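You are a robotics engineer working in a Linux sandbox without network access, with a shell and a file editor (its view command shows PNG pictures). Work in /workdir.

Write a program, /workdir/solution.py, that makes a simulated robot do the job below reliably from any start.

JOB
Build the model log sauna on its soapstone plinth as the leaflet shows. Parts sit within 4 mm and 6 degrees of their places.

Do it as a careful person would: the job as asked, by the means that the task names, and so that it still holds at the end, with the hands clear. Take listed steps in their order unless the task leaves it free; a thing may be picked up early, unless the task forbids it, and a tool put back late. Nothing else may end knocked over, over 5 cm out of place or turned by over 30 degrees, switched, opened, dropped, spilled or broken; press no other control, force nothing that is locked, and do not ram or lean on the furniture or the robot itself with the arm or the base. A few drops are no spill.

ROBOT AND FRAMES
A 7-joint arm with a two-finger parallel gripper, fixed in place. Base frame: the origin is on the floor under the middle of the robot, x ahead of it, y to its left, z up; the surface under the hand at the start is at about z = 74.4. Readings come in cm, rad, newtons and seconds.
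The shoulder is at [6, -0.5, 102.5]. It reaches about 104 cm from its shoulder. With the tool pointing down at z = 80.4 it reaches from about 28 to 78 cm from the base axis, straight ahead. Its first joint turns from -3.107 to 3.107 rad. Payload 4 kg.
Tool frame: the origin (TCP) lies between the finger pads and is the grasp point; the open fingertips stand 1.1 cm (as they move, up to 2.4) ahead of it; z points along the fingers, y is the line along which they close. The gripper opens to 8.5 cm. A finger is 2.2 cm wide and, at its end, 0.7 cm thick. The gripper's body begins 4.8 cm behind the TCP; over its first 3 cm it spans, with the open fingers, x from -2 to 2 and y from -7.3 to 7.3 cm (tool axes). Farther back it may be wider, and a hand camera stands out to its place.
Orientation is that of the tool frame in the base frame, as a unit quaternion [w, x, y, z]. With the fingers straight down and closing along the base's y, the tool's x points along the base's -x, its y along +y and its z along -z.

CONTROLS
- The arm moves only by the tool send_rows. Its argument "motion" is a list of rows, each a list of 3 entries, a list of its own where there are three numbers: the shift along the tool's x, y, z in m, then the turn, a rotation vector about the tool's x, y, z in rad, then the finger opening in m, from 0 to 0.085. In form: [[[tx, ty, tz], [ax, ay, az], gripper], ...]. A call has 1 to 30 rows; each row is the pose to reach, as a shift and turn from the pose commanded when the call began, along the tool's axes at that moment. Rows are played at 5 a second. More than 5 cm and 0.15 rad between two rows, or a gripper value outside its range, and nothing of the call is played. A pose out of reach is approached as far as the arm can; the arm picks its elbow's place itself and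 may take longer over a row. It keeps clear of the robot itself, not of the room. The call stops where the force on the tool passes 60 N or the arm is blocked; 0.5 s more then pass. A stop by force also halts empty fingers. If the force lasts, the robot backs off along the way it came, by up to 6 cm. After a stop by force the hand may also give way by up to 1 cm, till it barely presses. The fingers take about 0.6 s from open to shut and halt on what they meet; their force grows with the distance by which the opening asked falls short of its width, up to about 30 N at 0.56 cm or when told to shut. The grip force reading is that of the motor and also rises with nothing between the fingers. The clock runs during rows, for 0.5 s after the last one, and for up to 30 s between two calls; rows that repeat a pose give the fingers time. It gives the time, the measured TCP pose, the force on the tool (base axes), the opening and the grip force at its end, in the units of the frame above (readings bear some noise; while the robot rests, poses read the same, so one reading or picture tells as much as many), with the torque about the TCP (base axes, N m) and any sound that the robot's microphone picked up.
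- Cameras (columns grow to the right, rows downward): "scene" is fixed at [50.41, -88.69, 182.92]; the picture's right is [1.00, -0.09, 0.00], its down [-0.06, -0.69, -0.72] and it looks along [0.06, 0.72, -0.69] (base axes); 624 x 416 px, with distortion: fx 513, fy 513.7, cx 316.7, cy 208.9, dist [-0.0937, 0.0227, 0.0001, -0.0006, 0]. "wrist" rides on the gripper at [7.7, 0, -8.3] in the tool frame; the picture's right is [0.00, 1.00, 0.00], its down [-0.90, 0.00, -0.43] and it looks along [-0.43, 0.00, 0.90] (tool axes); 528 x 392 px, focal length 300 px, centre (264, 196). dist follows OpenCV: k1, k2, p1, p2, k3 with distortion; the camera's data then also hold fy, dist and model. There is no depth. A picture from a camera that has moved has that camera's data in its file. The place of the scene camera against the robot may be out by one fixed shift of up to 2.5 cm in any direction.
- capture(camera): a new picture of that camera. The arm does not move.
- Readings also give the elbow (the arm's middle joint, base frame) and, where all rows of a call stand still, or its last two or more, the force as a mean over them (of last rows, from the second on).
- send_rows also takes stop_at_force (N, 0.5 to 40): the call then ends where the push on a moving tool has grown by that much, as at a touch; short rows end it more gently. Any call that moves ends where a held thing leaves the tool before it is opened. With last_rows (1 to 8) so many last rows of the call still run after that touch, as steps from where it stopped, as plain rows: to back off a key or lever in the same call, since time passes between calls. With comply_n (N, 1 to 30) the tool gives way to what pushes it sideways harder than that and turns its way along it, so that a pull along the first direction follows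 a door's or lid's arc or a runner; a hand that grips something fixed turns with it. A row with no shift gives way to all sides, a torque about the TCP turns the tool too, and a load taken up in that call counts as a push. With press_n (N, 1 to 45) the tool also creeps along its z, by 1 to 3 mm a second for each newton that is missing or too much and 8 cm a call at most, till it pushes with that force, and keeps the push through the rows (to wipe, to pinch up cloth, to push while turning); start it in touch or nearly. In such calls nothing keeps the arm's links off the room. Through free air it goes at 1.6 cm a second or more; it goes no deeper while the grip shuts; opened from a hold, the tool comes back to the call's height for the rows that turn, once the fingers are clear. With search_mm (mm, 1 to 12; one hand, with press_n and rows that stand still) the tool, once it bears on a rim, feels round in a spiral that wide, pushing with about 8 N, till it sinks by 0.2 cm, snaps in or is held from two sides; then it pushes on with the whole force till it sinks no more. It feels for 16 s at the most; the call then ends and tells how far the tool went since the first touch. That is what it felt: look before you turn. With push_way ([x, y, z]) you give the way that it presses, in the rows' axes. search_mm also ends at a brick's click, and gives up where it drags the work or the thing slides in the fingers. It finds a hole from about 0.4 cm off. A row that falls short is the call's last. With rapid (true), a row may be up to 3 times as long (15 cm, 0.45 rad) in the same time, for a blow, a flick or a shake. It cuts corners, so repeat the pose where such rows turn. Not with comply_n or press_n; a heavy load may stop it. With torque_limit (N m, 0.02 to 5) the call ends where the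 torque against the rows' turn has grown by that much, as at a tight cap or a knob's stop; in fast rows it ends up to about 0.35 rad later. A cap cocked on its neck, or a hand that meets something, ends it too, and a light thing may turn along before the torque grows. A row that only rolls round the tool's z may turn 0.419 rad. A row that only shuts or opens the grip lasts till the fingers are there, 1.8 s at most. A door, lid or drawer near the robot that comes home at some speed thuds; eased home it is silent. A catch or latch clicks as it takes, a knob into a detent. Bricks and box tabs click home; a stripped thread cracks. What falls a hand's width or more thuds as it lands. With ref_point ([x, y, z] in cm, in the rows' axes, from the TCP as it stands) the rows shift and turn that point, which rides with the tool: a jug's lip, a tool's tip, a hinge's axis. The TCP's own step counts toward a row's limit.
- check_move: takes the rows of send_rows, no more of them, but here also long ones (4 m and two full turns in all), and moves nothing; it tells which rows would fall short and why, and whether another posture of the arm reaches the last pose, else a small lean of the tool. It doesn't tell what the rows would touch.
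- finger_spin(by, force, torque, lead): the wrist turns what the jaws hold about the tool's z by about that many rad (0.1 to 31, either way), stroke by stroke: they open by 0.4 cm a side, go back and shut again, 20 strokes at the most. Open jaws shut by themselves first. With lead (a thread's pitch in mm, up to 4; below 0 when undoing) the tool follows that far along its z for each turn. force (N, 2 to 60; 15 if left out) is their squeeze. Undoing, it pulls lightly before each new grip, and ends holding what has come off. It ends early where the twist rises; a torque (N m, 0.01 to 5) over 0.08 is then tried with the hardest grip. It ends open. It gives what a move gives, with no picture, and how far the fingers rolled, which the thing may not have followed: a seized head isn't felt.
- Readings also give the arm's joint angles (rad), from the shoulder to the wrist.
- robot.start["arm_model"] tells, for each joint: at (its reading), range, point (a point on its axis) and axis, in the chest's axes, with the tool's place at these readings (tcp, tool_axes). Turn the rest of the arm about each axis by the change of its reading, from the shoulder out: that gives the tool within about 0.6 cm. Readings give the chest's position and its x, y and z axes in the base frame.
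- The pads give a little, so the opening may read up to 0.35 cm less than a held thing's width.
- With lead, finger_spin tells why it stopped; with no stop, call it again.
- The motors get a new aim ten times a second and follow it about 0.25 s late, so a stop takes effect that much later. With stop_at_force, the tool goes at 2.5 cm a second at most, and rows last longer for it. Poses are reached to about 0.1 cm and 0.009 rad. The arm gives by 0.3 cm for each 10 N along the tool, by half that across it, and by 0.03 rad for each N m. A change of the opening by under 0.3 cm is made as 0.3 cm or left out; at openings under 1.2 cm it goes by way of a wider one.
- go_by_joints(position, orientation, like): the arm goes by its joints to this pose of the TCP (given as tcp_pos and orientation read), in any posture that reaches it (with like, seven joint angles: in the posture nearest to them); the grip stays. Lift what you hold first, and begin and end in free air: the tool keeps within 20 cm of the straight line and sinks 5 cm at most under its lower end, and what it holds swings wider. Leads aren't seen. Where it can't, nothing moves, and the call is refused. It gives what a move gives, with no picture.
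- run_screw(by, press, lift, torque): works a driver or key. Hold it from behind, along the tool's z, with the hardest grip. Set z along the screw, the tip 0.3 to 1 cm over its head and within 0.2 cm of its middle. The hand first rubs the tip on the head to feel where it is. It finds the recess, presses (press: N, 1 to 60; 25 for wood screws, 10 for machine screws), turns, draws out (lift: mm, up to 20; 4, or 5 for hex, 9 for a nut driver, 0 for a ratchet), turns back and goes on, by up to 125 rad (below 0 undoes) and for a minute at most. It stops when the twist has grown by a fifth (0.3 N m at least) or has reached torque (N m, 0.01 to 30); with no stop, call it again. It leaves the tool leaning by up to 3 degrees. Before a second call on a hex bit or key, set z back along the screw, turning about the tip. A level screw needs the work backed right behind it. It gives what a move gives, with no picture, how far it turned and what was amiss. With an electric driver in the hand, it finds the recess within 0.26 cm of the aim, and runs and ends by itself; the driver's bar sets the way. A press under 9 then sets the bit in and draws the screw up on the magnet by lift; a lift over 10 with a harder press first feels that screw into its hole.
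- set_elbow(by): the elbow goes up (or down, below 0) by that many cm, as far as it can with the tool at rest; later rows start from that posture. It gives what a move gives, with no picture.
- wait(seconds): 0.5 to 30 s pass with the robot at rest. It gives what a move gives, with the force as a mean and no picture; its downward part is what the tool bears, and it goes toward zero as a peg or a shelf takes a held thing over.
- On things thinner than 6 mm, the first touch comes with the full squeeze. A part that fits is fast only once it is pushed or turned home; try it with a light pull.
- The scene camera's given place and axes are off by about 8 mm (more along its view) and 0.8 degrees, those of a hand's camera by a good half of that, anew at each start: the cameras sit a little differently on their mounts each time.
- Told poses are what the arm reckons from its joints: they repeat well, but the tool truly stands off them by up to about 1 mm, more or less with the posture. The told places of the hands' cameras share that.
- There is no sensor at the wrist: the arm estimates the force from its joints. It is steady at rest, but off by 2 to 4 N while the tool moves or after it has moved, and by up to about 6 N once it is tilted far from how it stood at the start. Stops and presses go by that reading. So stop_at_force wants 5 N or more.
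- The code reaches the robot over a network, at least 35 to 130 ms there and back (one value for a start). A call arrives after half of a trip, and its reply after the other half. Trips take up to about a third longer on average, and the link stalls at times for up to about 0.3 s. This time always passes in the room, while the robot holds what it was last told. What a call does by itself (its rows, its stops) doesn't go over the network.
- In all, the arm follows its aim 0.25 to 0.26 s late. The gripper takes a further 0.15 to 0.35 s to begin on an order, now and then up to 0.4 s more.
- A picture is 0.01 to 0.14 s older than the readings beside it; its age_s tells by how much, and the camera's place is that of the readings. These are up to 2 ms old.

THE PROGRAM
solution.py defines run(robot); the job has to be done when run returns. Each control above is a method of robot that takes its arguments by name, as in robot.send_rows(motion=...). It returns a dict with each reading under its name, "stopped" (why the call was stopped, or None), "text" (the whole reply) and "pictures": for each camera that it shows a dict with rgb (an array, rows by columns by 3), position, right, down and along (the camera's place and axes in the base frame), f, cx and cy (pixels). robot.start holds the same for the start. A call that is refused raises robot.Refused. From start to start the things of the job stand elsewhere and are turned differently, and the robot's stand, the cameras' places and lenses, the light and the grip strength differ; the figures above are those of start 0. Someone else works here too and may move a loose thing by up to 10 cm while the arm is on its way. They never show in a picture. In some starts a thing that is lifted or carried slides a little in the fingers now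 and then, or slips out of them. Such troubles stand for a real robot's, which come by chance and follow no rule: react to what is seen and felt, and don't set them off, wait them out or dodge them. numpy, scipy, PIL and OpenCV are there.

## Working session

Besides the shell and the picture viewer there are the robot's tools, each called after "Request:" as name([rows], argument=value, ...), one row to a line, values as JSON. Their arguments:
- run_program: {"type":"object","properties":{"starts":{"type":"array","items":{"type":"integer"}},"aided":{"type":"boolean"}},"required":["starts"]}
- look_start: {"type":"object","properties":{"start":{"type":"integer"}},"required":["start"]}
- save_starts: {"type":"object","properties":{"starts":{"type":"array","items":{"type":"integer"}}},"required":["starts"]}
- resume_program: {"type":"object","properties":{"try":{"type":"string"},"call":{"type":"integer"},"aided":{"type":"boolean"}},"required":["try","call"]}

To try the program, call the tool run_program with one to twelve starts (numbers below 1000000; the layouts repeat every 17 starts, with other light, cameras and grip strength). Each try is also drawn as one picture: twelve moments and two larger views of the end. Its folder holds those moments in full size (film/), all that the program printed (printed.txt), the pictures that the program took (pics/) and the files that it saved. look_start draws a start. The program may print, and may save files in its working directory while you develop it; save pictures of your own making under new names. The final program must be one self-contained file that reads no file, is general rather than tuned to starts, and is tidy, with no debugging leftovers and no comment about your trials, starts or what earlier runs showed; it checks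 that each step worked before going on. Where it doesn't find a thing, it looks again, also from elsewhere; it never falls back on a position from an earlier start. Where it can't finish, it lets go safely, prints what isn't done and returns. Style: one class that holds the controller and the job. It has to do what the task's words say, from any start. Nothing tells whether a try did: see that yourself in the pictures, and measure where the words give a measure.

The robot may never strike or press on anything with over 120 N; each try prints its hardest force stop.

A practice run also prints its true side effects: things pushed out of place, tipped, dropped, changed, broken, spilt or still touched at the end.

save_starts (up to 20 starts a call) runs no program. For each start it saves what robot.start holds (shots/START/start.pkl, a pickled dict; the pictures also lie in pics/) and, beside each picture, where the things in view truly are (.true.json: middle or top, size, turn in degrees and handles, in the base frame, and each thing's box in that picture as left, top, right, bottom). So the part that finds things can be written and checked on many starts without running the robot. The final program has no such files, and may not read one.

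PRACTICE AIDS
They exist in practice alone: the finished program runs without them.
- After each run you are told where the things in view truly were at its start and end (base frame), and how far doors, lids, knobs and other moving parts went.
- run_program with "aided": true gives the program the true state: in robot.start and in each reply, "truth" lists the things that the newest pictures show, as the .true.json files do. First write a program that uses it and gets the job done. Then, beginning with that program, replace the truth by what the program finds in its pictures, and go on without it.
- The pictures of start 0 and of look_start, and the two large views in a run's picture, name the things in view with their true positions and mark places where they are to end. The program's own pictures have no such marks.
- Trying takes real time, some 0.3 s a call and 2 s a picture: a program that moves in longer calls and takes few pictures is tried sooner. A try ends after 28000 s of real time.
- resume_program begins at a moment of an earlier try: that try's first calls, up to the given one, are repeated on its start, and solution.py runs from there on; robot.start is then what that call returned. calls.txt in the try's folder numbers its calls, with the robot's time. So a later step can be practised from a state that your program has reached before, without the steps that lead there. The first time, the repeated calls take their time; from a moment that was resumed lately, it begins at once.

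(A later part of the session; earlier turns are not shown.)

View /workdir/v/m.png

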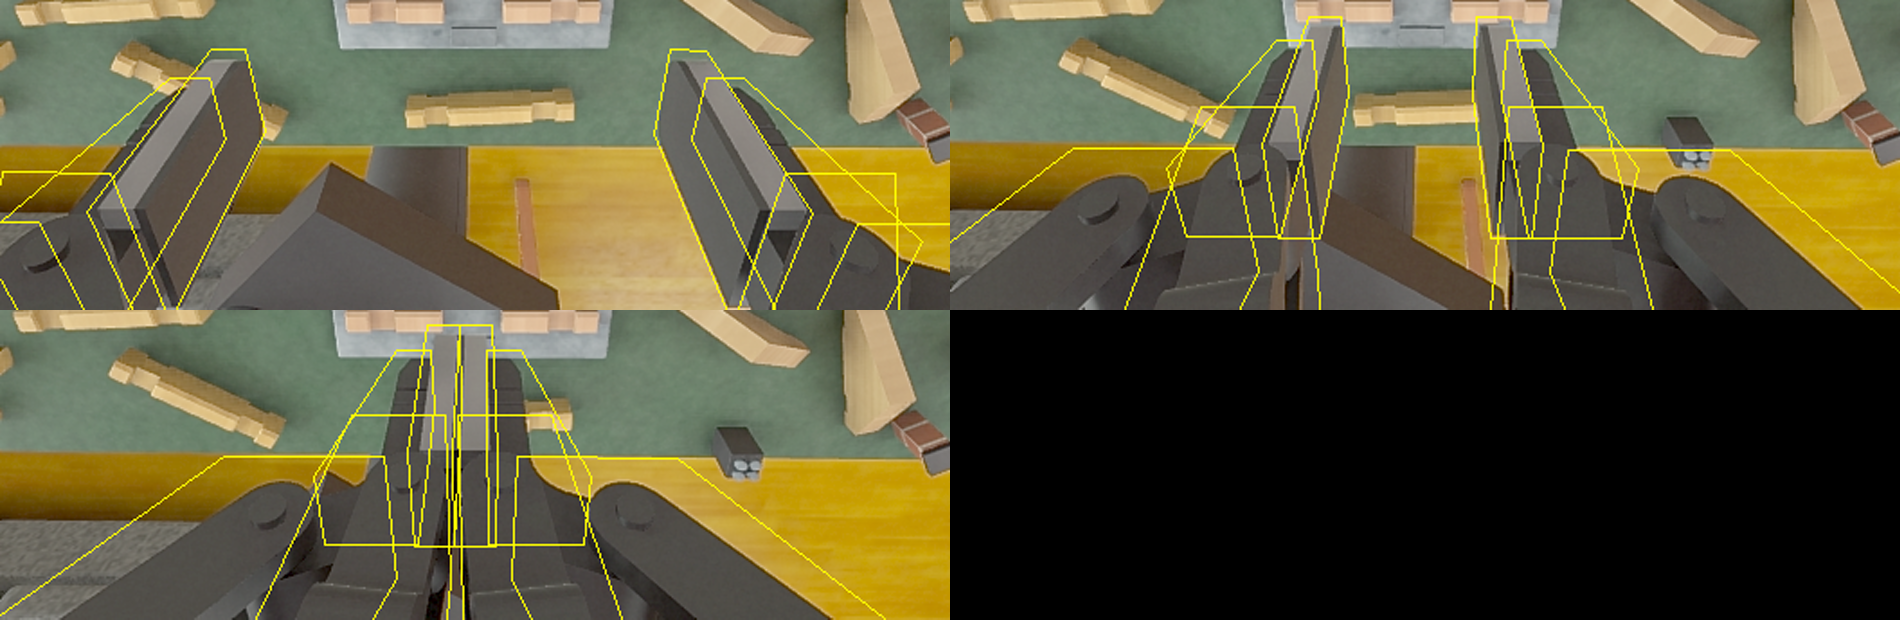

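Request:
run_program(starts=[102,103,104,105,106,107,108,109,110], aided=true)

```text
start 102: the program ran to its end; ended at 66 s after 37 calls; force stops 0; side effects: none; picture: runs/006_start102/film.png
truly, at the start (base frame, cm): soapstone plinth middle [55.6, 7.4, 75.7], turned -51.0 degrees; short log middle [21.9, 27.5, 75.6], turned -43.0 degrees; short log middle [33.1, 15.6, 75.6], turned -53.0 degrees; short log middle [23.3, 31.6, 75.6], turned -41.0 degrees; short log middle [40.1, 20.8, 75.6], turned -34.0 degrees; short log middle [30.2, 33.1, 75.6], turned -50.0 degrees; short log middle [62.0, 34.6, 75.6], turned -51.0 degrees; long log middle [35.3, 36.6, 75.6], turned -48.0 degrees; long log middle [35.4, 42.2, 75.6], turned -44.0 degrees; long log middle [41.2, 42.4, 75.6], turned -39.0 degrees; long log middle [42.6, 47.5, 75.6], turned -42.0 degrees; stub log middle [59.1, 30.4, 75.6], turned -34.0 degrees; stub log middle [47.2, 59.6, 75.6], turned -138.0 degrees; stub log middle [55.7, 50.0, 75.6], turned -14.0 degrees; stub log middle [66.8, 22.1, 75.6], turned 33.0 degrees; log gable middle [93.1, -23.2, 77.3], turned -108.0 degrees
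truly, at the end (base frame, cm): soapstone plinth middle [55.6, 7.4, 75.7], turned -51.0 degrees; short log middle [21.9, 27.5, 75.6], turned -43.0 degrees; short log middle [33.1, 15.6, 75.6], turned -53.0 degrees; short log middle [23.3, 31.6, 75.6], turned -41.0 degrees; short log middle [40.1, 20.8, 75.6], turned -34.0 degrees; short log middle [30.2, 33.1, 75.6], turned -50.0 degrees; short log middle [62.0, 34.6, 75.6], turned -51.0 degrees; long log middle [35.3, 36.6, 75.6], turned -48.0 degrees; long log middle [35.4, 42.2, 75.6], turned -44.0 degrees; long log middle [41.2, 42.4, 75.6], turned -39.0 degrees; long log middle [42.6, 47.5, 75.6], turned -42.0 degrees; stub log middle [59.1, 30.4, 75.6], turned -34.0 degrees; stub log middle [55.7, 50.0, 75.6], turned -14.0 degrees; stub log middle [66.8, 22.1, 75.6], turned 33.0 degrees; log gable middle [93.1, -23.2, 77.3], turned -108.0 degrees; log gable middle [72.1, -9.2, 77.3], turned 175.0 degrees
rows 9.8 [0.15 0.21] [-0.43  0.1   0.    1.82  0.    0.83 -0.  ] [0.426, 0.133, 0.983, 1.838, -0.192, 0.857, 0.199] None False
jump 13.2 [0.07 0.17] [ 0.02  0.1   0.    1.82  0.    0.83 -0.  ] [0.054, 0.099, 0.04, 1.826, -0.007, 0.829, 0.009] None False
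rows 15.7 [0.03 0.13] [ 0.48  0.1   0.    1.82  0.    0.83 -0.  ] [0.309, 0.11, -0.182, 1.815, 0.033, 0.833, -0.028] None False
rows 18.1 [0.11 0.45] [0.93 0.1  0.   1.82 0.   0.83 0.  ] [0.569, 0.126, -0.398, 1.803, 0.072, 0.845, -0.065] None False
rows 20.6 [0.07 0.12] [ 1.38  0.1   0.    1.82  0.    0.83 -0.  ] [0.841, 0.14, -0.609, 1.808, 0.133, 0.836, -0.117] None False
jump 24.5 [0.04 0.14] [ 1.35  0.85  0.    0.62  0.    1.29 -0.  ] [1.337, 0.85, -0.033, 0.623, 0.03, 1.285, -0.007] None False
rows 27.2 [0.05 0.44] [ 1.05  0.85  0.    0.62  0.    1.29 -0.  ] [1.04, 0.85, 0.0, 0.618, -0.009, 1.292, 0.005] None False
rows 29.9 [0.14 0.34] [ 0.74  0.85  0.    0.62  0.    1.29 -0.  ] [0.756, 0.845, 0.045, 0.625, -0.033, 1.288, 0.01] None False
rows 32.5 [0.09 0.41] [ 0.44  0.85  0.    0.62  0.    1.29 -0.  ] [0.471, 0.85, 0.122, 0.614, -0.112, 1.297, 0.049] None False
rows 35.2 [0.03 0.34] [ 0.14  0.85  0.    0.62  0.    1.29 -0.  ] [0.183, 0.848, 0.161, 0.623, -0.14, 1.293, 0.044] None False
rows 37.9 [0.08 0.24] [-0.16  0.85  0.    0.62  0.    1.29 -0.  ] [-0.11, 0.85, 0.194, 0.62, -0.168, 1.299, 0.065] None False
rows 40.6 [0.06 0.3 ] [-0.47  0.85  0.    0.62  0.    1.29 -0.  ] [-0.401, 0.84, 0.229, 0.648, -0.202, 1.278, 0.077] None False
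rows 45.1 [0.16 0.31] [ 0.15  0.29  0.    2.08  0.    0.33 -0.  ] [0.204, 0.29, 0.07, 2.084, -0.063, 0.333, 0.056] None False
rows 48.9 [0.06 0.2 ] [0.2  0.61 0.   1.51 0.   1.02 1.26] [0.026, 0.634, -0.278, 1.504, 0.192, 1.028, 1.108] None False
rows 52.8 [0.04 0.16] [0.28 0.43 0.   1.86 0.16 0.72 2.37] [-0.11, 0.494, -0.545, 1.848, 0.52, 0.798, 2.046] None False
rows 62.3 [0.05 0.45] [-0.05  0.68  0.    1.39 -0.17  1.15 -1.04] [0.133, 0.686, 0.321, 1.408, -0.382, 1.187, -0.866] None False
rows 66.1 [0.07 0.45] [ 0.16  0.62  0.    1.5   0.05  1.1  -2.65] [0.6, 0.712, 0.77, 1.513, -0.45, 1.192, -2.229] None False

start 103: the program ran to its end; ended at 67 s after 37 calls; force stops 0; side effects: none; picture: runs/006_start103/film.png
truly, at the start (base frame, cm): soapstone plinth middle [52.6, 31.8, 74.7], turned -136.0 degrees; short log middle [9.5, 55.8, 74.6], turned -44.0 degrees; short log middle [35.6, 36.6, 74.6], turned 37.0 degrees; short log middle [14.2, 59.2, 74.6], turned -46.0 degrees; short log middle [23.5, 41.0, 74.6], turned -27.0 degrees; short log middle [19.7, 60.4, 74.6], turned -49.0 degrees; short log middle [30.3, 45.5, 74.6], turned -51.0 degrees; long log middle [26.2, 60.6, 74.6], turned -56.0 degrees; long log middle [35.2, 59.0, 74.6], turned -47.0 degrees; long log middle [42.1, 62.0, 74.6], turned -52.0 degrees; long log middle [52.1, 81.7, 74.6], turned -15.0 degrees; stub log middle [39.5, 20.1, 74.6], turned 56.0 degrees; stub log middle [45.6, 47.4, 74.6], turned 106.0 degrees; stub log middle [53.6, 54.0, 74.6], turned -140.0 degrees; stub log middle [55.5, 50.4, 74.6], turned 44.0 degrees; log gable middle [59.1, 12.7, 76.3], turned -47.0 degrees
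truly, at the end (base frame, cm): soapstone plinth middle [52.6, 31.8, 74.7], turned -136.0 degrees; short log middle [9.5, 55.8, 74.6], turned -44.0 degrees; short log middle [35.6, 36.6, 74.6], turned 37.0 degrees; short log middle [14.2, 59.2, 74.6], turned -46.0 degrees; short log middle [23.5, 41.0, 74.6], turned -27.0 degrees; short log middle [19.7, 60.4, 74.6], turned -49.0 degrees; short log middle [30.3, 45.5, 74.6], turned -51.0 degrees; long log middle [26.2, 60.6, 74.6], turned -56.0 degrees; long log middle [35.2, 59.0, 74.6], turned -47.0 degrees; long log middle [42.1, 62.0, 74.6], turned -52.0 degrees; long log middle [52.1, 81.7, 74.6], turned -15.0 degrees; stub log middle [39.5, 20.1, 74.6], turned 56.0 degrees; stub log middle [45.6, 47.4, 74.6], turned 106.0 degrees; stub log middle [53.6, 54.0, 74.6], turned -140.0 degrees; stub log middle [55.5, 50.4, 74.6], turned 44.0 degrees; log gable middle [59.1, 12.7, 76.3], turned -47.0 degrees
rows 9.7 [0.09 0.38] [-0.21  0.1   0.    1.82  0.    0.83 -0.  ] [0.435, 0.106, 0.723, 1.845, -0.133, 0.834, 0.141] None False
jump 12.5 [0.04 0.2 ] [ 0.25  0.1   0.    1.82  0.    0.83 -0.  ] [0.255, 0.105, 0.007, 1.819, 0.003, 0.836, -0.005] None False
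rows 15.0 [0.06 0.13] [ 0.7   0.1   0.    1.82  0.    0.83 -0.  ] [0.501, 0.11, -0.216, 1.815, 0.035, 0.834, -0.026] None False
rows 17.5 [0.04 0.26] [ 1.15  0.1   0.    1.82  0.    0.83 -0.  ] [0.764, 0.124, -0.436, 1.812, 0.091, 0.833, -0.079] None False
rows 20.0 [0.1  0.37] [ 1.61  0.1   0.    1.82  0.    0.83 -0.  ] [1.031, 0.145, -0.649, 1.805, 0.145, 0.836, -0.129] None False
jump 23.9 [0.03 0.43] [1.57 0.85 0.   0.62 0.   1.29 0.  ] [1.562, 0.848, -0.026, 0.623, 0.017, 1.285, -0.009] None False
rows 26.6 [0.19 0.29] [ 1.27  0.85  0.    0.62  0.    1.29 -0.  ] [1.272, 0.855, 0.009, 0.602, -0.007, 1.3, 0.007] None False
rows 29.3 [0.09 0.37] [ 0.97  0.85  0.    0.62  0.    1.29 -0.  ] [0.976, 0.85, 0.04, 0.614, -0.04, 1.293, 0.021] None False
rows 32.0 [0.07 0.48] [ 0.67  0.85  0.    0.62  0.    1.29 -0.  ] [0.707, 0.841, 0.133, 0.635, -0.105, 1.283, 0.033] None False
rows 34.7 [0.07 0.19] [ 0.36  0.85  0.    0.62  0.    1.29 -0.  ] [0.408, 0.845, 0.161, 0.632, -0.141, 1.285, 0.051] None False
rows 37.5 [0.14 0.27] [ 0.06  0.85  0.    0.62  0.    1.29 -0.  ] [0.112, 0.848, 0.192, 0.623, -0.171, 1.295, 0.061] None False
rows 40.3 [0.14 0.3 ] [-0.24  0.85  0.    0.62  0.    1.29 -0.  ] [-0.176, 0.846, 0.227, 0.625, -0.195, 1.297, 0.073] None False
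rows 45.6 [0.19 0.16] [ 0.6   0.4   0.    1.89  0.    0.41 -0.  ] [0.614, 0.41, 0.024, 1.887, -0.023, 0.412, 0.021] None False
rows 49.5 [0.09 0.12] [0.64 0.75 0.   1.25 0.   1.14 1.26] [0.489, 0.77, -0.295, 1.243, 0.223, 1.162, 1.114] None False
rows 53.4 [0.1  0.37] [0.71 0.55 0.   1.65 0.14 0.81 2.41] [0.349, 0.625, -0.579, 1.639, 0.583, 0.906, 2.051] None False
rows 63.1 [0.03 0.34] [ 0.42  0.82  0.    1.11 -0.16  1.29 -1.08] [0.546, 0.82, 0.265, 1.129, -0.36, 1.307, -0.951] None False
rows 67.1 [0.06 0.24] [ 0.61  0.75  0.    1.24  0.05  1.23 -2.65] [0.949, 0.822, 0.689, 1.25, -0.442, 1.302, -2.299] None False

start 104: the program ran to its end; ended at 66 s after 36 calls; force stops 0; side effects: none; picture: runs/006_start104/film.png
truly, at the start (base frame, cm): soapstone plinth middle [49.2, 28.4, 74.6], turned -55.0 degrees; short log middle [12.9, 49.9, 74.6], turned -44.0 degrees; short log middle [26.0, 36.2, 74.6], turned -43.0 degrees; short log middle [21.4, 46.7, 74.6], turned -42.0 degrees; short log middle [26.3, 30.5, 74.6], turned 135.0 degrees; short log middle [20.9, 56.0, 74.6], turned -43.0 degrees; short log middle [33.5, 42.8, 74.6], turned -35.0 degrees; long log middle [29.1, 53.9, 74.6], turned -45.0 degrees; long log middle [30.2, 58.6, 74.6], turned -43.0 degrees; long log middle [32.3, 62.4, 74.6], turned -44.0 degrees; long log middle [36.1, 75.8, 74.6], turned -75.0 degrees; stub log middle [43.0, 47.5, 74.6], turned 62.0 degrees; stub log middle [53.4, 54.3, 74.6], turned -95.0 degrees; stub log middle [46.7, 62.9, 74.6], turned 42.0 degrees; stub log middle [54.9, 44.6, 74.6], turned -167.0 degrees; log gable middle [47.9, 9.2, 76.2], turned -49.0 degrees
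truly, at the end (base frame, cm): soapstone plinth middle [49.2, 28.4, 74.6], turned -55.0 degrees; short log middle [12.9, 49.9, 74.6], turned -44.0 degrees; short log middle [26.0, 36.2, 74.6], turned -43.0 degrees; short log middle [21.4, 46.7, 74.6], turned -42.0 degrees; short log middle [26.3, 30.5, 74.6], turned 135.0 degrees; short log middle [20.9, 56.0, 74.6], turned -43.0 degrees; short log middle [33.5, 42.8, 74.6], turned -35.0 degrees; long log middle [29.1, 53.9, 74.6], turned -45.0 degrees; long log middle [30.2, 58.6, 74.6], turned -43.0 degrees; long log middle [32.3, 62.4, 74.6], turned -44.0 degrees; long log middle [36.1, 75.8, 74.6], turned -75.0 degrees; stub log middle [43.0, 47.5, 74.6], turned 62.0 degrees; stub log middle [53.4, 54.3, 74.6], turned -95.0 degrees; stub log middle [46.7, 62.9, 74.6], turned 42.0 degrees; stub log middle [54.9, 44.6, 74.6], turned -167.0 degrees; log gable middle [47.9, 9.2, 76.2], turned -49.0 degrees
rows 9.6 [0.06 0.26] [-0.22  0.1   0.    1.82  0.    0.83 -0.  ] [0.475, 0.113, 0.775, 1.838, -0.134, 0.845, 0.136] None False
jump 12.5 [0.05 0.22] [ 0.24  0.1   0.    1.82  0.    0.83 -0.  ] [0.278, 0.103, 0.042, 1.819, -0.002, 0.838, 0.0] None False
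rows 14.9 [0.1  0.22] [ 0.69  0.1   0.    1.82  0.    0.83 -0.  ] [0.524, 0.106, -0.183, 1.82, 0.031, 0.829, -0.024] None False
rows 17.3 [0.08 0.09] [ 1.15  0.1   0.    1.82  0.    0.83 -0.  ] [0.78, 0.124, -0.405, 1.808, 0.08, 0.836, -0.07] None False
rows 19.8 [0.12 0.31] [ 1.6   0.1   0.    1.82  0.    0.83 -0.  ] [1.049, 0.143, -0.623, 1.803, 0.138, 0.84, -0.119] None False
jump 23.6 [0.02 0.25] [ 1.56  0.85  0.    0.62  0.    1.29 -0.  ] [1.553, 0.848, -0.023, 0.625, 0.014, 1.285, 0.0] None False
rows 26.2 [0.03 0.3 ] [1.26 0.85 0.   0.62 0.   1.29 0.  ] [1.267, 0.852, 0.016, 0.613, -0.01, 1.297, 0.003] None False
rows 28.8 [0.11 0.35] [ 0.96  0.85  0.    0.62  0.    1.29 -0.  ] [0.967, 0.84, 0.045, 0.639, -0.047, 1.276, 0.023] None False
rows 31.4 [0.07 0.45] [ 0.66  0.85  0.    0.62  0.    1.29 -0.  ] [0.684, 0.848, 0.091, 0.62, -0.072, 1.295, 0.021] None False
rows 34.0 [0.08 0.14] [ 0.35  0.85  0.    0.62  0.    1.29 -0.  ] [0.398, 0.852, 0.159, 0.614, -0.141, 1.3, 0.052] None False
rows 36.7 [0.08 0.3 ] [ 0.05  0.85  0.    0.62  0.    1.29 -0.  ] [0.108, 0.848, 0.194, 0.627, -0.166, 1.292, 0.065] None False
rows 39.3 [0.08 0.36] [-0.25  0.85  0.    0.62  0.    1.29 -0.  ] [-0.188, 0.85, 0.223, 0.623, -0.201, 1.302, 0.072] None False
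rows 44.5 [0.25 0.37] [ 0.58  0.32  0.    2.04  0.    0.35 -0.  ] [0.597, 0.323, 0.017, 2.033, 0.0, 0.351, -0.002] None False
rows 48.3 [0.04 0.14] [0.63 0.64 0.   1.45 0.   1.04 1.26] [0.443, 0.67, -0.316, 1.447, 0.225, 1.058, 1.086] None False
rows 52.1 [0.04 0.24] [0.71 0.46 0.   1.81 0.16 0.74 2.38] [0.288, 0.541, -0.613, 1.792, 0.576, 0.845, 2.009] None False
jump 61.7 [0.03 0.21] [ 0.39  0.71  0.    1.33 -0.17  1.18 -1.05] [0.396, 0.712, 0.009, 1.33, -0.173, 1.182, -1.045] None False
rows 65.6 [0.04 0.26] [ 0.59  0.65  0.    1.44  0.05  1.13 -2.65] [0.841, 0.672, 0.433, 1.449, -0.237, 1.154, -2.414] None False

start 105: the program ran to its end; ended at 68 s after 36 calls; force stops 0; side effects: none; picture: runs/006_start105/film.png
truly, at the start (base frame, cm): soapstone plinth middle [49.8, 34.3, 75.3], turned -42.0 degrees; short log middle [11.0, 49.9, 75.3], turned -53.0 degrees; short log middle [24.9, 35.5, 75.3], turned -16.0 degrees; short log middle [12.7, 56.5, 75.3], turned -42.0 degrees; short log middle [26.6, 43.3, 75.3], turned -47.0 degrees; short log middle [14.3, 60.4, 75.3], turned -45.0 degrees; short log middle [39.6, 50.3, 75.3], turned -4.0 degrees; long log middle [22.7, 60.2, 75.3], turned -37.0 degrees; long log middle [26.0, 63.4, 75.3], turned -43.0 degrees; long log middle [33.7, 80.1, 75.3], turned -34.0 degrees; long log middle [35.6, 66.3, 75.3], turned -42.0 degrees; stub log middle [51.0, 53.6, 75.3], turned -13.0 degrees; stub log middle [36.8, 28.9, 75.3], turned -51.0 degrees; stub log middle [26.2, 68.4, 75.3], turned -39.0 degrees; stub log middle [65.0, 42.5, 75.3], turned -86.0 degrees; log gable middle [71.1, -1.2, 76.9], turned -18.0 degrees
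truly, at the end (base frame, cm): soapstone plinth middle [49.8, 34.3, 75.3], turned -42.0 degrees; short log middle [11.0, 49.9, 75.3], turned -53.0 degrees; short log middle [24.9, 35.5, 75.3], turned -16.0 degrees; short log middle [12.7, 56.5, 75.3], turned -42.0 degrees; short log middle [26.6, 43.3, 75.3], turned -47.0 degrees; short log middle [14.3, 60.4, 75.3], turned -45.0 degrees; short log middle [39.6, 50.3, 75.3], turned -4.0 degrees; long log middle [22.7, 60.2, 75.3], turned -37.0 degrees; long log middle [26.0, 63.4, 75.3], turned -43.0 degrees; long log middle [33.7, 80.1, 75.3], turned -34.0 degrees; long log middle [35.6, 66.3, 75.3], turned -42.0 degrees; stub log middle [51.0, 53.6, 75.3], turned -13.0 degrees; stub log middle [36.8, 28.9, 75.3], turned -51.0 degrees; stub log middle [26.2, 68.4, 75.3], turned -39.0 degrees; stub log middle [65.0, 42.5, 75.3], turned -86.0 degrees; log gable middle [71.1, -1.2, 76.9], turned -18.0 degrees
rows 9.4 [0.09 0.4 ] [-0.17  0.1   0.    1.82  0.    0.83 -0.  ] [0.578, 0.11, 0.846, 1.847, -0.147, 0.838, 0.148] None False
jump 12.5 [0.08 0.14] [ 0.28  0.1   0.    1.82  0.    0.83 -0.  ] [0.314, 0.103, 0.04, 1.82, -0.007, 0.834, 0.01] None False
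rows 15.1 [0.04 0.29] [ 0.73  0.1   0.    1.82  0.    0.83 -0.  ] [0.564, 0.11, -0.187, 1.817, 0.038, 0.833, -0.033] None False
rows 17.6 [0.08 0.25] [ 1.19  0.1   0.    1.82  0.    0.83 -0.  ] [0.819, 0.122, -0.41, 1.81, 0.08, 0.836, -0.075] None False
rows 20.1 [0.19 0.18] [ 1.64  0.1   0.    1.82  0.    0.83 -0.  ] [1.082, 0.141, -0.627, 1.803, 0.134, 0.845, -0.113] None False
jump 24.1 [0.01 0.18] [1.61 0.85 0.   0.62 0.   1.29 0.  ] [1.595, 0.853, -0.03, 0.611, 0.023, 1.297, -0.005] None False
rows 26.8 [0.04 0.22] [ 1.3   0.85  0.    0.62  0.    1.29 -0.  ] [1.304, 0.845, 0.003, 0.628, -0.003, 1.279, 0.002] None False
rows 29.6 [0.04 0.24] [1.   0.85 0.   0.62 0.   1.29 0.  ] [1.009, 0.845, 0.037, 0.627, -0.037, 1.283, 0.019] None False
rows 32.3 [0.07 0.31] [ 0.7   0.85  0.    0.62  0.    1.29 -0.  ] [0.731, 0.853, 0.119, 0.609, -0.101, 1.304, 0.037] None False
rows 35.1 [0.09 0.25] [ 0.4   0.85  0.    0.62  0.    1.29 -0.  ] [0.442, 0.84, 0.154, 0.641, -0.129, 1.279, 0.049] None False
rows 37.8 [0.11 0.38] [ 0.09  0.85  0.    0.62  0.    1.29 -0.  ] [0.141, 0.846, 0.182, 0.63, -0.166, 1.292, 0.063] None False
rows 40.7 [0.19 0.23] [-0.21  0.85  0.    0.62  0.    1.29 -0.  ] [-0.133, 0.843, 0.264, 0.637, -0.223, 1.293, 0.077] None False
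rows 46.3 [0.16 0.4 ] [ 0.66  0.39  0.    1.92  0.    0.4  -0.  ] [0.674, 0.394, 0.012, 1.909, -0.002, 0.407, -0.002] None False
rows 50.2 [0.05 0.32] [0.71 0.73 0.   1.29 0.   1.13 1.26] [0.538, 0.756, -0.318, 1.281, 0.232, 1.14, 1.105] None False
rows 54.2 [0.1 0.2] [0.78 0.53 0.   1.68 0.15 0.8  2.41] [0.394, 0.614, -0.604, 1.663, 0.592, 0.904, 2.037] None False
jump 64.1 [0.05 0.24] [ 0.49  0.8   0.    1.15 -0.17  1.27 -1.08] [0.487, 0.801, 0.009, 1.154, -0.175, 1.269, -1.065] None False
rows 68.0 [0.09 0.28] [ 0.68  0.74  0.    1.27  0.05  1.21 -2.65] [0.897, 0.757, 0.428, 1.281, -0.251, 1.232, -2.431] None False

start 106: the program ran to its end; ended at 69 s after 37 calls; force stops 0; side effects: none; picture: runs/006_start106/film.png
truly, at the start (base frame, cm): soapstone plinth middle [52.5, 20.8, 75.2], turned -50.0 degrees; short log middle [11.1, 47.5, 75.1], turned 127.0 degrees; short log middle [39.4, 16.6, 75.1], turned -57.0 degrees; short log middle [18.0, 53.1, 75.1], turned -64.0 degrees; short log middle [28.1, 27.7, 75.1], turned -34.0 degrees; short log middle [36.2, 49.9, 75.1], turned 137.0 degrees; short log middle [24.8, 38.5, 75.1], turned -135.0 degrees; long log middle [30.9, 46.5, 75.1], turned -49.0 degrees; long log middle [47.4, 61.1, 75.1], turned 132.0 degrees; long log middle [37.6, 55.4, 75.1], turned -52.0 degrees; long log middle [39.3, 61.2, 75.1], turned -52.0 degrees; stub log middle [74.0, 27.0, 75.1], turned 93.0 degrees; stub log middle [39.2, 34.2, 75.1], turned -51.0 degrees; stub log middle [57.6, 35.7, 75.1], turned -77.0 degrees; stub log middle [62.3, 41.4, 75.1], turned -31.0 degrees; log gable middle [62.8, 2.3, 76.8], turned -13.0 degrees
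truly, at the end (base frame, cm): soapstone plinth middle [52.5, 20.8, 75.2], turned -50.0 degrees; short log middle [11.1, 47.5, 75.1], turned 127.0 degrees; short log middle [39.4, 16.6, 75.1], turned -57.0 degrees; short log middle [18.0, 53.1, 75.1], turned -64.0 degrees; short log middle [28.1, 27.7, 75.1], turned -34.0 degrees; short log middle [36.2, 49.9, 75.1], turned 137.0 degrees; short log middle [24.8, 38.5, 75.1], turned -135.0 degrees; long log middle [30.9, 46.5, 75.1], turned -49.0 degrees; long log middle [47.4, 61.1, 75.1], turned 132.0 degrees; long log middle [37.6, 55.4, 75.1], turned -52.0 degrees; long log middle [39.3, 61.2, 75.1], turned -52.0 degrees; stub log middle [74.0, 27.0, 75.1], turned 93.0 degrees; stub log middle [39.2, 34.2, 75.1], turned -51.0 degrees; stub log middle [57.6, 35.7, 75.1], turned -77.0 degrees; stub log middle [62.3, 41.4, 75.1], turned -31.0 degrees; log gable middle [62.8, 2.3, 76.8], turned -13.0 degrees
rows 9.5 [0.04 0.19] [-0.3   0.1   0.    1.82  0.    0.83 -0.  ] [0.382, 0.108, 0.761, 1.843, -0.131, 0.836, 0.134] None False
jump 12.3 [0.05 0.16] [ 0.16  0.1   0.    1.82  0.    0.83 -0.  ] [0.229, 0.105, 0.082, 1.817, -0.016, 0.84, 0.017] None False
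rows 14.8 [0.05 0.08] [ 0.61  0.1   0.    1.82  0.    0.83 -0.  ] [0.48, 0.108, -0.145, 1.817, 0.03, 0.833, -0.028] None False
rows 17.2 [0.08 0.15] [ 1.07  0.1   0.    1.82  0.    0.83 -0.  ] [0.735, 0.12, -0.368, 1.812, 0.075, 0.834, -0.066] None False
rows 19.6 [0.07 0.24] [ 1.52  0.1   0.    1.82  0.    0.83 -0.  ] [0.995, 0.138, -0.586, 1.806, 0.122, 0.838, -0.108] None False
rows 22.7 [0.02 0.38] [ 1.48  0.85  0.    0.62  0.    1.29 -0.  ] [1.356, 0.883, -0.466, 0.614, 0.414, 1.309, -0.136] None False
rows 25.3 [0.05 0.28] [ 1.18  0.85  0.    0.62  0.    1.29 -0.  ] [1.065, 0.88, -0.41, 0.607, 0.356, 1.309, -0.115] None False
rows 27.9 [0.18 0.57] [ 0.88  0.85  0.    0.62  0.    1.29 -0.  ] [0.77, 0.867, -0.386, 0.625, 0.344, 1.297, -0.126] None False
rows 30.6 [0.05 0.31] [ 0.58  0.85  0.    0.62  0.    1.29 -0.  ] [0.48, 0.871, -0.335, 0.609, 0.29, 1.3, -0.093] None False
rows 33.2 [0.15 0.35] [ 0.27  0.85  0.    0.62  0.    1.29 -0.  ] [0.187, 0.874, -0.323, 0.595, 0.288, 1.318, -0.094] None False
rows 35.8 [0.07 0.32] [-0.03  0.85  0.    0.62  0.    1.29 -0.  ] [-0.108, 0.859, -0.265, 0.628, 0.229, 1.283, -0.079] None False
rows 38.5 [0.11 0.32] [-0.33  0.85  0.    0.62  0.    1.29  0.  ] [-0.398, 0.864, -0.237, 0.609, 0.211, 1.302, -0.072] None False
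rows 43.6 [0.14 0.31] [ 0.42  0.3   0.    2.06  0.    0.34 -0.  ] [0.131, 0.332, -0.368, 2.049, 0.391, 0.367, -0.37] None False
rows 47.4 [0.03 0.4 ] [0.47 0.63 0.   1.48 0.   1.03 1.26] [0.044, 0.764, -0.763, 1.459, 0.55, 1.143, 0.836] None False
jump 52.8 [0.05 0.35] [0.55 0.44 0.   1.84 0.16 0.73 2.38] [0.569, 0.443, 0.033, 1.836, 0.129, 0.728, 2.403] None False
rows 62.1 [0.04 0.44] [ 0.23  0.7   0.    1.36 -0.17  1.17 -1.04] [0.674, 0.815, 0.853, 1.375, -0.724, 1.37, -0.63] None False
jump 68.8 [0.06 0.33] [ 0.43  0.63  0.    1.47  0.05  1.11 -2.65] [0.456, 0.634, 0.044, 1.473, 0.021, 1.11, -2.623] None False

start 107: the program ran to its end; ended at 66 s after 35 calls; force stops 0; side effects: none; picture: runs/006_start107/film.png
truly, at the start (base frame, cm): soapstone plinth middle [47.5, 34.0, 76.3], turned -45.0 degrees; short log middle [9.4, 53.0, 76.2], turned -46.0 degrees; short log middle [21.5, 40.4, 76.2], turned -69.0 degrees; short log middle [14.6, 56.0, 76.2], turned -57.0 degrees; short log middle [26.7, 44.7, 76.2], turned -47.0 degrees; short log middle [19.0, 59.5, 76.2], turned -49.0 degrees; short log middle [30.5, 46.7, 76.2], turned -44.0 degrees; long log middle [27.3, 58.1, 76.2], turned -54.0 degrees; long log middle [34.6, 57.0, 76.2], turned -47.0 degrees; long log middle [43.4, 66.3, 76.2], turned 45.0 degrees; long log middle [34.7, 79.2, 76.2], turned -63.0 degrees; stub log middle [32.3, 68.1, 76.2], turned 156.0 degrees; stub log middle [51.7, 51.6, 76.2], turned 38.0 degrees; stub log middle [63.2, 39.8, 76.2], turned 136.0 degrees; stub log middle [49.7, 59.4, 76.2], turned -56.0 degrees; log gable middle [50.9, 15.7, 77.9], turned 40.0 degrees
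truly, at the end (base frame, cm): soapstone plinth middle [47.5, 34.0, 76.3], turned -45.0 degrees; short log middle [9.4, 53.0, 76.2], turned -46.0 degrees; short log middle [21.5, 40.4, 76.2], turned -69.0 degrees; short log middle [14.6, 56.0, 76.2], turned -57.0 degrees; short log middle [26.7, 44.7, 76.2], turned -47.0 degrees; short log middle [19.0, 59.5, 76.2], turned -49.0 degrees; short log middle [30.5, 46.7, 76.2], turned -44.0 degrees; long log middle [27.3, 58.1, 76.2], turned -54.0 degrees; long log middle [34.6, 57.0, 76.2], turned -47.0 degrees; long log middle [43.4, 66.3, 76.2], turned 45.0 degrees; long log middle [34.7, 79.2, 76.2], turned -63.0 degrees; stub log middle [32.3, 68.1, 76.2], turned 156.0 degrees; stub log middle [51.7, 51.6, 76.2], turned 38.0 degrees; stub log middle [63.2, 39.8, 76.2], turned 136.0 degrees; stub log middle [49.7, 59.4, 76.2], turned -56.0 degrees; log gable middle [50.9, 15.7, 77.9], turned 40.0 degrees
jump 9.1 [0.05 0.16] [-0.16  0.1   0.    1.82  0.    0.83 -0.  ] [-0.127, 0.105, 0.044, 1.819, -0.009, 0.834, 0.012] None False
rows 11.6 [0.08 0.12] [ 0.29  0.1   0.    1.82  0.    0.83 -0.  ] [0.136, 0.11, -0.173, 1.815, 0.033, 0.834, -0.03] None False
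rows 14.0 [0.09 0.45] [ 0.74  0.1   0.    1.82  0.    0.83 -0.  ] [0.403, 0.124, -0.386, 1.812, 0.087, 0.831, -0.084] None False
rows 16.6 [0.19 0.26] [ 1.2   0.1   0.    1.82  0.    0.83 -0.  ] [0.67, 0.14, -0.593, 1.801, 0.126, 0.846, -0.108] None False
rows 19.0 [0.17 0.37] [ 1.65  0.1   0.    1.82  0.    0.83 -0.  ] [0.955, 0.162, -0.791, 1.803, 0.182, 0.843, -0.155] None False
jump 22.9 [0.12 0.15] [ 1.62  0.85  0.    0.62  0.    1.29 -0.  ] [1.604, 0.855, -0.04, 0.613, 0.033, 1.293, -0.009] None False
rows 25.5 [0.13 0.38] [ 1.31  0.85  0.    0.62  0.    1.29 -0.  ] [1.309, 0.841, -0.007, 0.634, 0.003, 1.278, -0.002] None False
rows 28.2 [0.14 0.31] [ 1.01  0.85  0.    0.62  0.    1.29 -0.  ] [1.031, 0.852, 0.077, 0.614, -0.07, 1.292, 0.031] None False
rows 30.8 [0.1  0.26] [ 0.71  0.85  0.    0.62  0.    1.29 -0.  ] [0.74, 0.846, 0.113, 0.623, -0.099, 1.292, 0.031] None False
rows 33.5 [0.12 0.59] [ 0.41  0.85  0.    0.62  0.    1.29 -0.  ] [0.452, 0.845, 0.15, 0.625, -0.124, 1.292, 0.051] None False
rows 36.1 [0.04 0.2 ] [ 0.1   0.85  0.    0.62  0.    1.29 -0.  ] [0.154, 0.848, 0.18, 0.625, -0.161, 1.293, 0.056] None False
rows 38.8 [0.04 0.14] [-0.2   0.85  0.    0.62  0.    1.29 -0.  ] [-0.126, 0.852, 0.255, 0.621, -0.222, 1.302, 0.077] None False
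rows 44.3 [0.13 0.3 ] [ 0.69  0.35  0.    1.98  0.    0.37 -0.  ] [0.684, 0.356, 0.0, 1.979, 0.009, 0.372, -0.009] None False
rows 48.1 [0.08 0.12] [0.73 0.68 0.   1.37 0.   1.08 1.26] [0.546, 0.714, -0.332, 1.368, 0.241, 1.096, 1.084] None False
rows 52.0 [0.05 0.17] [0.81 0.49 0.   1.75 0.15 0.77 2.39] [0.407, 0.574, -0.604, 1.731, 0.583, 0.869, 2.021] None False
jump 61.7 [0.05 0.19] [ 0.5   0.76  0.    1.25 -0.17  1.22 -1.06] [0.503, 0.752, 0.005, 1.251, -0.171, 1.216, -1.054] None False
rows 65.6 [0.05 0.38] [ 0.7   0.69  0.    1.36  0.05  1.17 -2.65] [0.932, 0.717, 0.428, 1.361, -0.243, 1.199, -2.423] None False

start 108: the program ran to its end; ended at 69 s after 35 calls; force stops 0; side effects: none; picture: runs/006_start108/film.png
truly, at the start (base frame, cm): soapstone plinth middle [46.4, 34.4, 76.3], turned 43.0 degrees; short log middle [-1.6, 56.2, 76.2], turned 162.0 degrees; short log middle [13.9, 40.2, 76.2], turned -48.0 degrees; short log middle [9.0, 57.0, 76.2], turned -38.0 degrees; short log middle [19.4, 45.2, 76.2], turned -43.0 degrees; short log middle [11.6, 61.8, 76.2], turned 139.0 degrees; short log middle [26.2, 51.1, 76.2], turned -49.0 degrees; long log middle [24.5, 61.1, 76.2], turned 129.0 degrees; long log middle [44.6, 78.3, 76.2], turned -71.0 degrees; long log middle [24.6, 67.3, 76.2], turned -43.0 degrees; long log middle [30.7, 71.7, 76.2], turned -20.0 degrees; stub log middle [38.0, 50.7, 76.2], turned -116.0 degrees; stub log middle [44.2, 50.0, 76.2], turned 52.0 degrees; stub log middle [29.0, 36.3, 76.2], turned -106.0 degrees; stub log middle [54.3, 52.2, 76.2], turned 124.0 degrees; log gable middle [43.8, 16.8, 77.9], turned -39.0 degrees
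truly, at the end (base frame, cm): soapstone plinth middle [46.4, 34.4, 76.3], turned 43.0 degrees; short log middle [-1.6, 56.2, 76.2], turned 162.0 degrees; short log middle [13.9, 40.2, 76.2], turned -48.0 degrees; short log middle [9.0, 57.0, 76.2], turned -38.0 degrees; short log middle [19.4, 45.2, 76.2], turned -43.0 degrees; short log middle [11.6, 61.8, 76.2], turned 139.0 degrees; short log middle [26.2, 51.1, 76.2], turned -49.0 degrees; long log middle [24.5, 61.1, 76.2], turned 129.0 degrees; long log middle [44.6, 78.3, 76.2], turned -71.0 degrees; long log middle [24.6, 67.3, 76.2], turned -43.0 degrees; long log middle [30.7, 71.7, 76.2], turned -20.0 degrees; stub log middle [38.0, 50.7, 76.2], turned -116.0 degrees; stub log middle [44.2, 50.0, 76.2], turned 52.0 degrees; stub log middle [29.0, 36.3, 76.2], turned -106.0 degrees; stub log middle [54.3, 52.2, 76.2], turned 124.0 degrees; log gable middle [43.8, 16.8, 77.9], turned -39.0 degrees
jump 9.3 [0.04 0.15] [-0.15  0.1   0.    1.82  0.    0.83 -0.  ] [-0.11, 0.101, 0.052, 1.824, -0.01, 0.833, 0.016] None False
rows 11.9 [0.02 0.18] [ 0.3   0.1   0.    1.82  0.    0.83 -0.  ] [0.147, 0.108, -0.164, 1.817, 0.024, 0.831, -0.019] None False
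rows 14.5 [0.17 0.31] [ 0.75  0.1   0.    1.82  0.    0.83 -0.  ] [0.415, 0.129, -0.379, 1.799, 0.079, 0.845, -0.07] None False
rows 17.1 [0.08 0.2 ] [ 1.21  0.1   0.    1.82  0.    0.83 -0.  ] [0.691, 0.14, -0.588, 1.808, 0.134, 0.836, -0.122] None False
rows 19.8 [0.06 0.37] [ 1.66  0.1   0.    1.82  0.    0.83 -0.  ] [0.986, 0.168, -0.782, 1.798, 0.202, 0.848, -0.182] None False
jump 23.7 [0.05 0.22] [ 1.63  0.85  0.    0.62  0.    1.29 -0.  ] [1.616, 0.848, -0.03, 0.621, 0.023, 1.285, -0.01] None False
rows 26.6 [0.07 0.11] [ 1.32  0.85  0.    0.62  0.    1.29 -0.  ] [1.323, 0.846, 0.003, 0.625, -0.003, 1.285, 0.003] None False
rows 29.4 [0.08 0.29] [1.02 0.85 0.   0.62 0.   1.29 0.  ] [1.03, 0.848, 0.037, 0.618, -0.035, 1.29, 0.019] None False
rows 32.2 [0.15 0.32] [ 0.72  0.85  0.    0.62  0.    1.29 -0.  ] [0.754, 0.84, 0.12, 0.639, -0.101, 1.279, 0.037] None False
rows 35.0 [0.09 0.45] [ 0.42  0.85  0.    0.62  0.    1.29 -0.  ] [0.464, 0.85, 0.157, 0.62, -0.127, 1.299, 0.044] None False
rows 37.8 [0.08 0.13] [ 0.11  0.85  0.    0.62  0.    1.29 -0.  ] [0.168, 0.846, 0.185, 0.63, -0.162, 1.29, 0.056] None False
rows 40.6 [0.11 0.23] [-0.19  0.85  0.    0.62  0.    1.29 -0.  ] [-0.112, 0.848, 0.272, 0.632, -0.237, 1.295, 0.084] None False
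rows 46.4 [0.24 0.14] [ 0.71  0.34  0.    2.    0.    0.37 -0.  ] [0.696, 0.337, -0.002, 2.0, -0.009, 0.368, 0.014] None False
rows 50.6 [0.07 0.36] [0.75 0.67 0.   1.4  0.   1.07 1.26] [0.571, 0.703, -0.323, 1.384, 0.237, 1.094, 1.086] None False
rows 54.6 [0.07 0.3 ] [0.83 0.48 0.   1.77 0.15 0.76 2.39] [0.407, 0.567, -0.623, 1.756, 0.59, 0.86, 2.014] None False
jump 64.5 [0.03 0.38] [ 0.52  0.74  0.    1.27 -0.17  1.21 -1.06] [0.525, 0.74, 0.016, 1.278, -0.18, 1.203, -1.04] None False
rows 68.5 [0.05 0.41] [ 0.72  0.68  0.    1.38  0.05  1.16 -2.65] [0.962, 0.703, 0.442, 1.389, -0.248, 1.185, -2.419] None False

start 109: the program ran to its end; ended at 66 s after 35 calls; force stops 0; side effects: none; picture: runs/006_start109/film.png
truly, at the start (base frame, cm): soapstone plinth middle [48.3, 36.8, 75.8], turned -41.0 degrees; short log middle [11.1, 46.2, 75.7], turned 136.0 degrees; short log middle [16.5, 47.5, 75.7], turned -41.0 degrees; short log middle [14.0, 54.4, 75.7], turned -42.0 degrees; short log middle [26.6, 43.0, 75.7], turned -42.0 degrees; short log middle [17.6, 56.6, 75.7], turned -44.0 degrees; short log middle [30.9, 47.2, 75.7], turned -40.0 degrees; long log middle [22.5, 60.1, 75.7], turned -42.0 degrees; long log middle [30.1, 58.6, 75.7], turned -43.0 degrees; long log middle [27.1, 67.7, 75.7], turned -45.0 degrees; long log middle [34.7, 67.9, 75.7], turned -49.0 degrees; stub log middle [38.4, 20.7, 75.7], turned 131.0 degrees; stub log middle [45.4, 54.4, 75.7], turned 45.0 degrees; stub log middle [63.7, 42.6, 75.7], turned -87.0 degrees; stub log middle [47.9, 73.9, 75.7], turned -89.0 degrees; log gable middle [43.9, 24.0, 77.4], turned 148.0 degrees
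truly, at the end (base frame, cm): soapstone plinth middle [48.3, 36.8, 75.8], turned -41.0 degrees; short log middle [11.1, 46.2, 75.7], turned 136.0 degrees; short log middle [16.5, 47.5, 75.7], turned -41.0 degrees; short log middle [14.0, 54.4, 75.7], turned -42.0 degrees; short log middle [26.6, 43.0, 75.7], turned -42.0 degrees; short log middle [17.6, 56.6, 75.7], turned -44.0 degrees; short log middle [30.9, 47.2, 75.7], turned -40.0 degrees; long log middle [22.5, 60.1, 75.7], turned -42.0 degrees; long log middle [30.1, 58.6, 75.7], turned -43.0 degrees; long log middle [27.1, 67.7, 75.7], turned -45.0 degrees; long log middle [34.7, 67.9, 75.7], turned -49.0 degrees; stub log middle [38.4, 20.7, 75.7], turned 131.0 degrees; stub log middle [45.4, 54.4, 75.7], turned 45.0 degrees; stub log middle [63.7, 42.6, 75.7], turned -87.0 degrees; stub log middle [47.9, 73.9, 75.7], turned -89.0 degrees; log gable middle [43.9, 24.0, 77.4], turned 148.0 degrees
jump 8.9 [0.03 0.13] [-0.15  0.1   0.    1.82  0.    0.83 -0.  ] [-0.223, 0.108, -0.079, 1.817, 0.014, 0.834, -0.009] None False
rows 11.4 [0.06 0.33] [ 0.31  0.1   0.    1.82  0.    0.83 -0.  ] [0.051, 0.115, -0.286, 1.813, 0.063, 0.833, -0.061] None False
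rows 13.9 [0.15 0.15] [ 0.76  0.1   0.    1.82  0.    0.83 -0.  ] [0.318, 0.129, -0.494, 1.806, 0.098, 0.84, -0.086] None False
rows 16.3 [0.11 0.22] [ 1.21  0.1   0.    1.82  0.    0.83 -0.  ] [0.604, 0.148, -0.689, 1.806, 0.155, 0.838, -0.14] None False
jump 19.8 [0.09 0.26] [ 1.67  0.1   0.    1.82  0.    0.83 -0.  ] [1.597, 0.11, -0.077, 1.812, 0.016, 0.841, -0.01] None False
rows 23.3 [0.11 0.13] [ 1.63  0.85  0.    0.62  0.    1.29 -0.  ] [1.585, 0.85, -0.148, 0.627, 0.127, 1.285, -0.042] None False
rows 26.0 [0.08 0.47] [ 1.33  0.85  0.    0.62  0.    1.29 -0.  ] [1.292, 0.85, -0.11, 0.627, 0.089, 1.281, -0.031] None False
rows 28.6 [0.11 0.45] [ 1.03  0.85  0.    0.62  0.    1.29 -0.  ] [1.012, 0.853, -0.061, 0.613, 0.063, 1.295, -0.019] None False
rows 31.3 [0.13 0.34] [ 0.72  0.85  0.    0.62  0.    1.29 -0.  ] [0.714, 0.848, -0.026, 0.627, 0.019, 1.278, -0.003] None False
rows 34.0 [0.01 0.3 ] [ 0.42  0.85  0.    0.62  0.    1.29 -0.  ] [0.424, 0.855, 0.017, 0.606, -0.017, 1.302, 0.009] None False
rows 36.7 [0.1  0.25] [ 0.12  0.85  0.    0.62  0.    1.29 -0.  ] [0.136, 0.845, 0.059, 0.625, -0.051, 1.285, 0.021] None False
rows 39.4 [0.06 0.29] [-0.18  0.85  0.    0.62  0.    1.29 -0.  ] [-0.145, 0.843, 0.138, 0.634, -0.12, 1.283, 0.044] None False
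rows 44.9 [0.22 0.48] [ 0.72  0.4   0.    1.9   0.    0.4  -0.  ] [0.642, 0.401, -0.094, 1.892, 0.093, 0.424, -0.086] None False
rows 48.8 [0.08 0.24] [0.76 0.74 0.   1.27 0.   1.13 1.26] [0.531, 0.787, -0.445, 1.257, 0.337, 1.169, 1.037] None False
rows 52.7 [0.04 0.28] [0.83 0.54 0.   1.66 0.14 0.8  2.41] [0.393, 0.649, -0.7, 1.651, 0.67, 0.937, 1.974] None False
jump 62.3 [0.02 0.17] [ 0.54  0.81  0.    1.13 -0.17  1.28 -1.08] [0.543, 0.81, 0.01, 1.134, -0.171, 1.274, -1.073] None False
rows 66.2 [0.05 0.37] [ 0.73  0.74  0.    1.25  0.05  1.22 -2.65] [0.941, 0.766, 0.421, 1.26, -0.253, 1.248, -2.431] None False

start 110: the program ran to its end; ended at 63 s after 36 calls; force stops 0; side effects: none; picture: runs/006_start110/film.png
truly, at the start (base frame, cm): soapstone plinth middle [55.6, 14.5, 75.3], turned -53.0 degrees; short log middle [19.4, 38.2, 75.2], turned -53.0 degrees; short log middle [36.1, 18.6, 75.2], turned 122.0 degrees; short log middle [19.5, 45.6, 75.2], turned 135.0 degrees; short log middle [38.2, 26.2, 75.2], turned 130.0 degrees; short log middle [28.0, 42.9, 75.2], turned -49.0 degrees; short log middle [63.5, 39.8, 75.2], turned -46.0 degrees; long log middle [35.4, 40.2, 75.2], turned -54.0 degrees; long log middle [31.3, 55.7, 75.2], turned -59.0 degrees; long log middle [41.7, 50.7, 75.2], turned -53.0 degrees; long log middle [46.8, 53.0, 75.2], turned -47.0 degrees; stub log middle [71.1, 25.9, 75.2], turned -30.0 degrees; stub log middle [66.9, 20.7, 75.2], turned 163.0 degrees; stub log middle [56.2, 38.4, 75.2], turned -17.0 degrees; stub log middle [52.2, 58.5, 75.2], turned 83.0 degrees; log gable middle [62.0, -7.7, 76.9], turned 151.0 degrees
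truly, at the end (base frame, cm): soapstone plinth middle [55.6, 14.5, 75.3], turned -53.0 degrees; short log middle [19.4, 38.2, 75.2], turned -53.0 degrees; short log middle [36.1, 18.6, 75.2], turned 122.0 degrees; short log middle [19.5, 45.6, 75.2], turned 135.0 degrees; short log middle [38.2, 26.2, 75.2], turned 130.0 degrees; short log middle [28.0, 42.9, 75.2], turned -49.0 degrees; short log middle [63.5, 39.8, 75.2], turned -46.0 degrees; long log middle [35.4, 40.2, 75.2], turned -54.0 degrees; long log middle [31.3, 55.7, 75.2], turned -59.0 degrees; long log middle [41.7, 50.7, 75.2], turned -53.0 degrees; long log middle [46.8, 53.0, 75.2], turned -47.0 degrees; stub log middle [71.1, 25.9, 75.2], turned -30.0 degrees; stub log middle [66.9, 20.7, 75.2], turned 163.0 degrees; stub log middle [56.2, 38.4, 75.2], turned -17.0 degrees; stub log middle [52.2, 58.5, 75.2], turned 83.0 degrees; log gable middle [62.0, -7.7, 76.9], turned 151.0 degrees
rows 7.8 [0.06 0.32] [-0.36  0.1   0.    1.82  0.    0.83 -0.  ] [-0.243, 0.098, 0.136, 1.826, -0.019, 0.833, 0.017] None False
rows 10.2 [0.06 0.27] [ 0.09  0.1   0.    1.82  0.    0.83 -0.  ] [0.016, 0.103, -0.082, 1.822, 0.017, 0.829, -0.012] None False
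rows 12.6 [0.13 0.53] [ 0.54  0.1   0.    1.82  0.    0.83 -0.  ] [0.269, 0.115, -0.297, 1.81, 0.04, 0.838, -0.03] None False
rows 15.0 [0.05 0.28] [ 1.    0.1   0.    1.82  0.    0.83 -0.  ] [0.543, 0.133, -0.506, 1.805, 0.103, 0.841, -0.094] None False
rows 17.4 [0.14 0.5 ] [ 1.45  0.1   0.    1.82  0.    0.83 -0.  ] [0.838, 0.157, -0.707, 1.806, 0.183, 0.84, -0.164] None False
jump 21.2 [0.05 0.34] [ 1.42  0.85  0.    0.62  0.    1.29 -0.  ] [1.407, 0.855, -0.028, 0.611, 0.023, 1.299, -0.01] None False
rows 23.8 [0.11 0.39] [ 1.11  0.85  0.    0.62  0.    1.29 -0.  ] [1.112, 0.846, 0.005, 0.625, -0.009, 1.281, 0.009] None False
rows 26.6 [0.04 0.29] [ 0.81  0.85  0.    0.62  0.    1.29 -0.  ] [0.82, 0.853, 0.044, 0.609, -0.042, 1.3, 0.016] None False
rows 29.2 [0.13 0.3 ] [ 0.51  0.85  0.    0.62  0.    1.29 -0.  ] [0.545, 0.845, 0.129, 0.625, -0.113, 1.29, 0.045] None False
rows 31.8 [0.11 0.27] [ 0.21  0.85  0.    0.62  0.    1.29 -0.  ] [0.253, 0.84, 0.166, 0.642, -0.143, 1.281, 0.049] None False
rows 34.4 [0.05 0.17] [-0.1   0.85  0.    0.62  0.    1.29 -0.  ] [-0.04, 0.845, 0.197, 0.63, -0.175, 1.292, 0.063] None False
rows 37.0 [0.08 0.18] [-0.4   0.85  0.    0.62  0.    1.29  0.  ] [-0.332, 0.852, 0.236, 0.616, -0.201, 1.306, 0.072] None False
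rows 41.5 [0.07 0.33] [ 0.28  0.32  0.    2.04  0.    0.35 -0.  ] [0.335, 0.314, 0.063, 2.042, -0.047, 0.349, 0.047] None False
rows 45.3 [0.04 0.26] [0.33 0.64 0.   1.45 0.   1.04 1.26] [0.155, 0.665, -0.295, 1.45, 0.202, 1.052, 1.103] None False
rows 49.1 [0.08 0.31] [0.41 0.46 0.   1.81 0.16 0.74 2.38] [0.017, 0.529, -0.562, 1.794, 0.536, 0.829, 2.051] None False
rows 58.7 [0.04 0.18] [ 0.09  0.71  0.    1.33 -0.17  1.18 -1.05] [0.267, 0.723, 0.319, 1.337, -0.384, 1.225, -0.883] None False
rows 62.5 [0.08 0.58] [ 0.3   0.65  0.    1.44  0.05  1.13 -2.65] [0.703, 0.73, 0.733, 1.457, -0.442, 1.208, -2.255] None False
```

```bash
cd /workdir; sed -i "s/^        print(k,b.reply.*$//" solution.py
```

```text
(no output)
```

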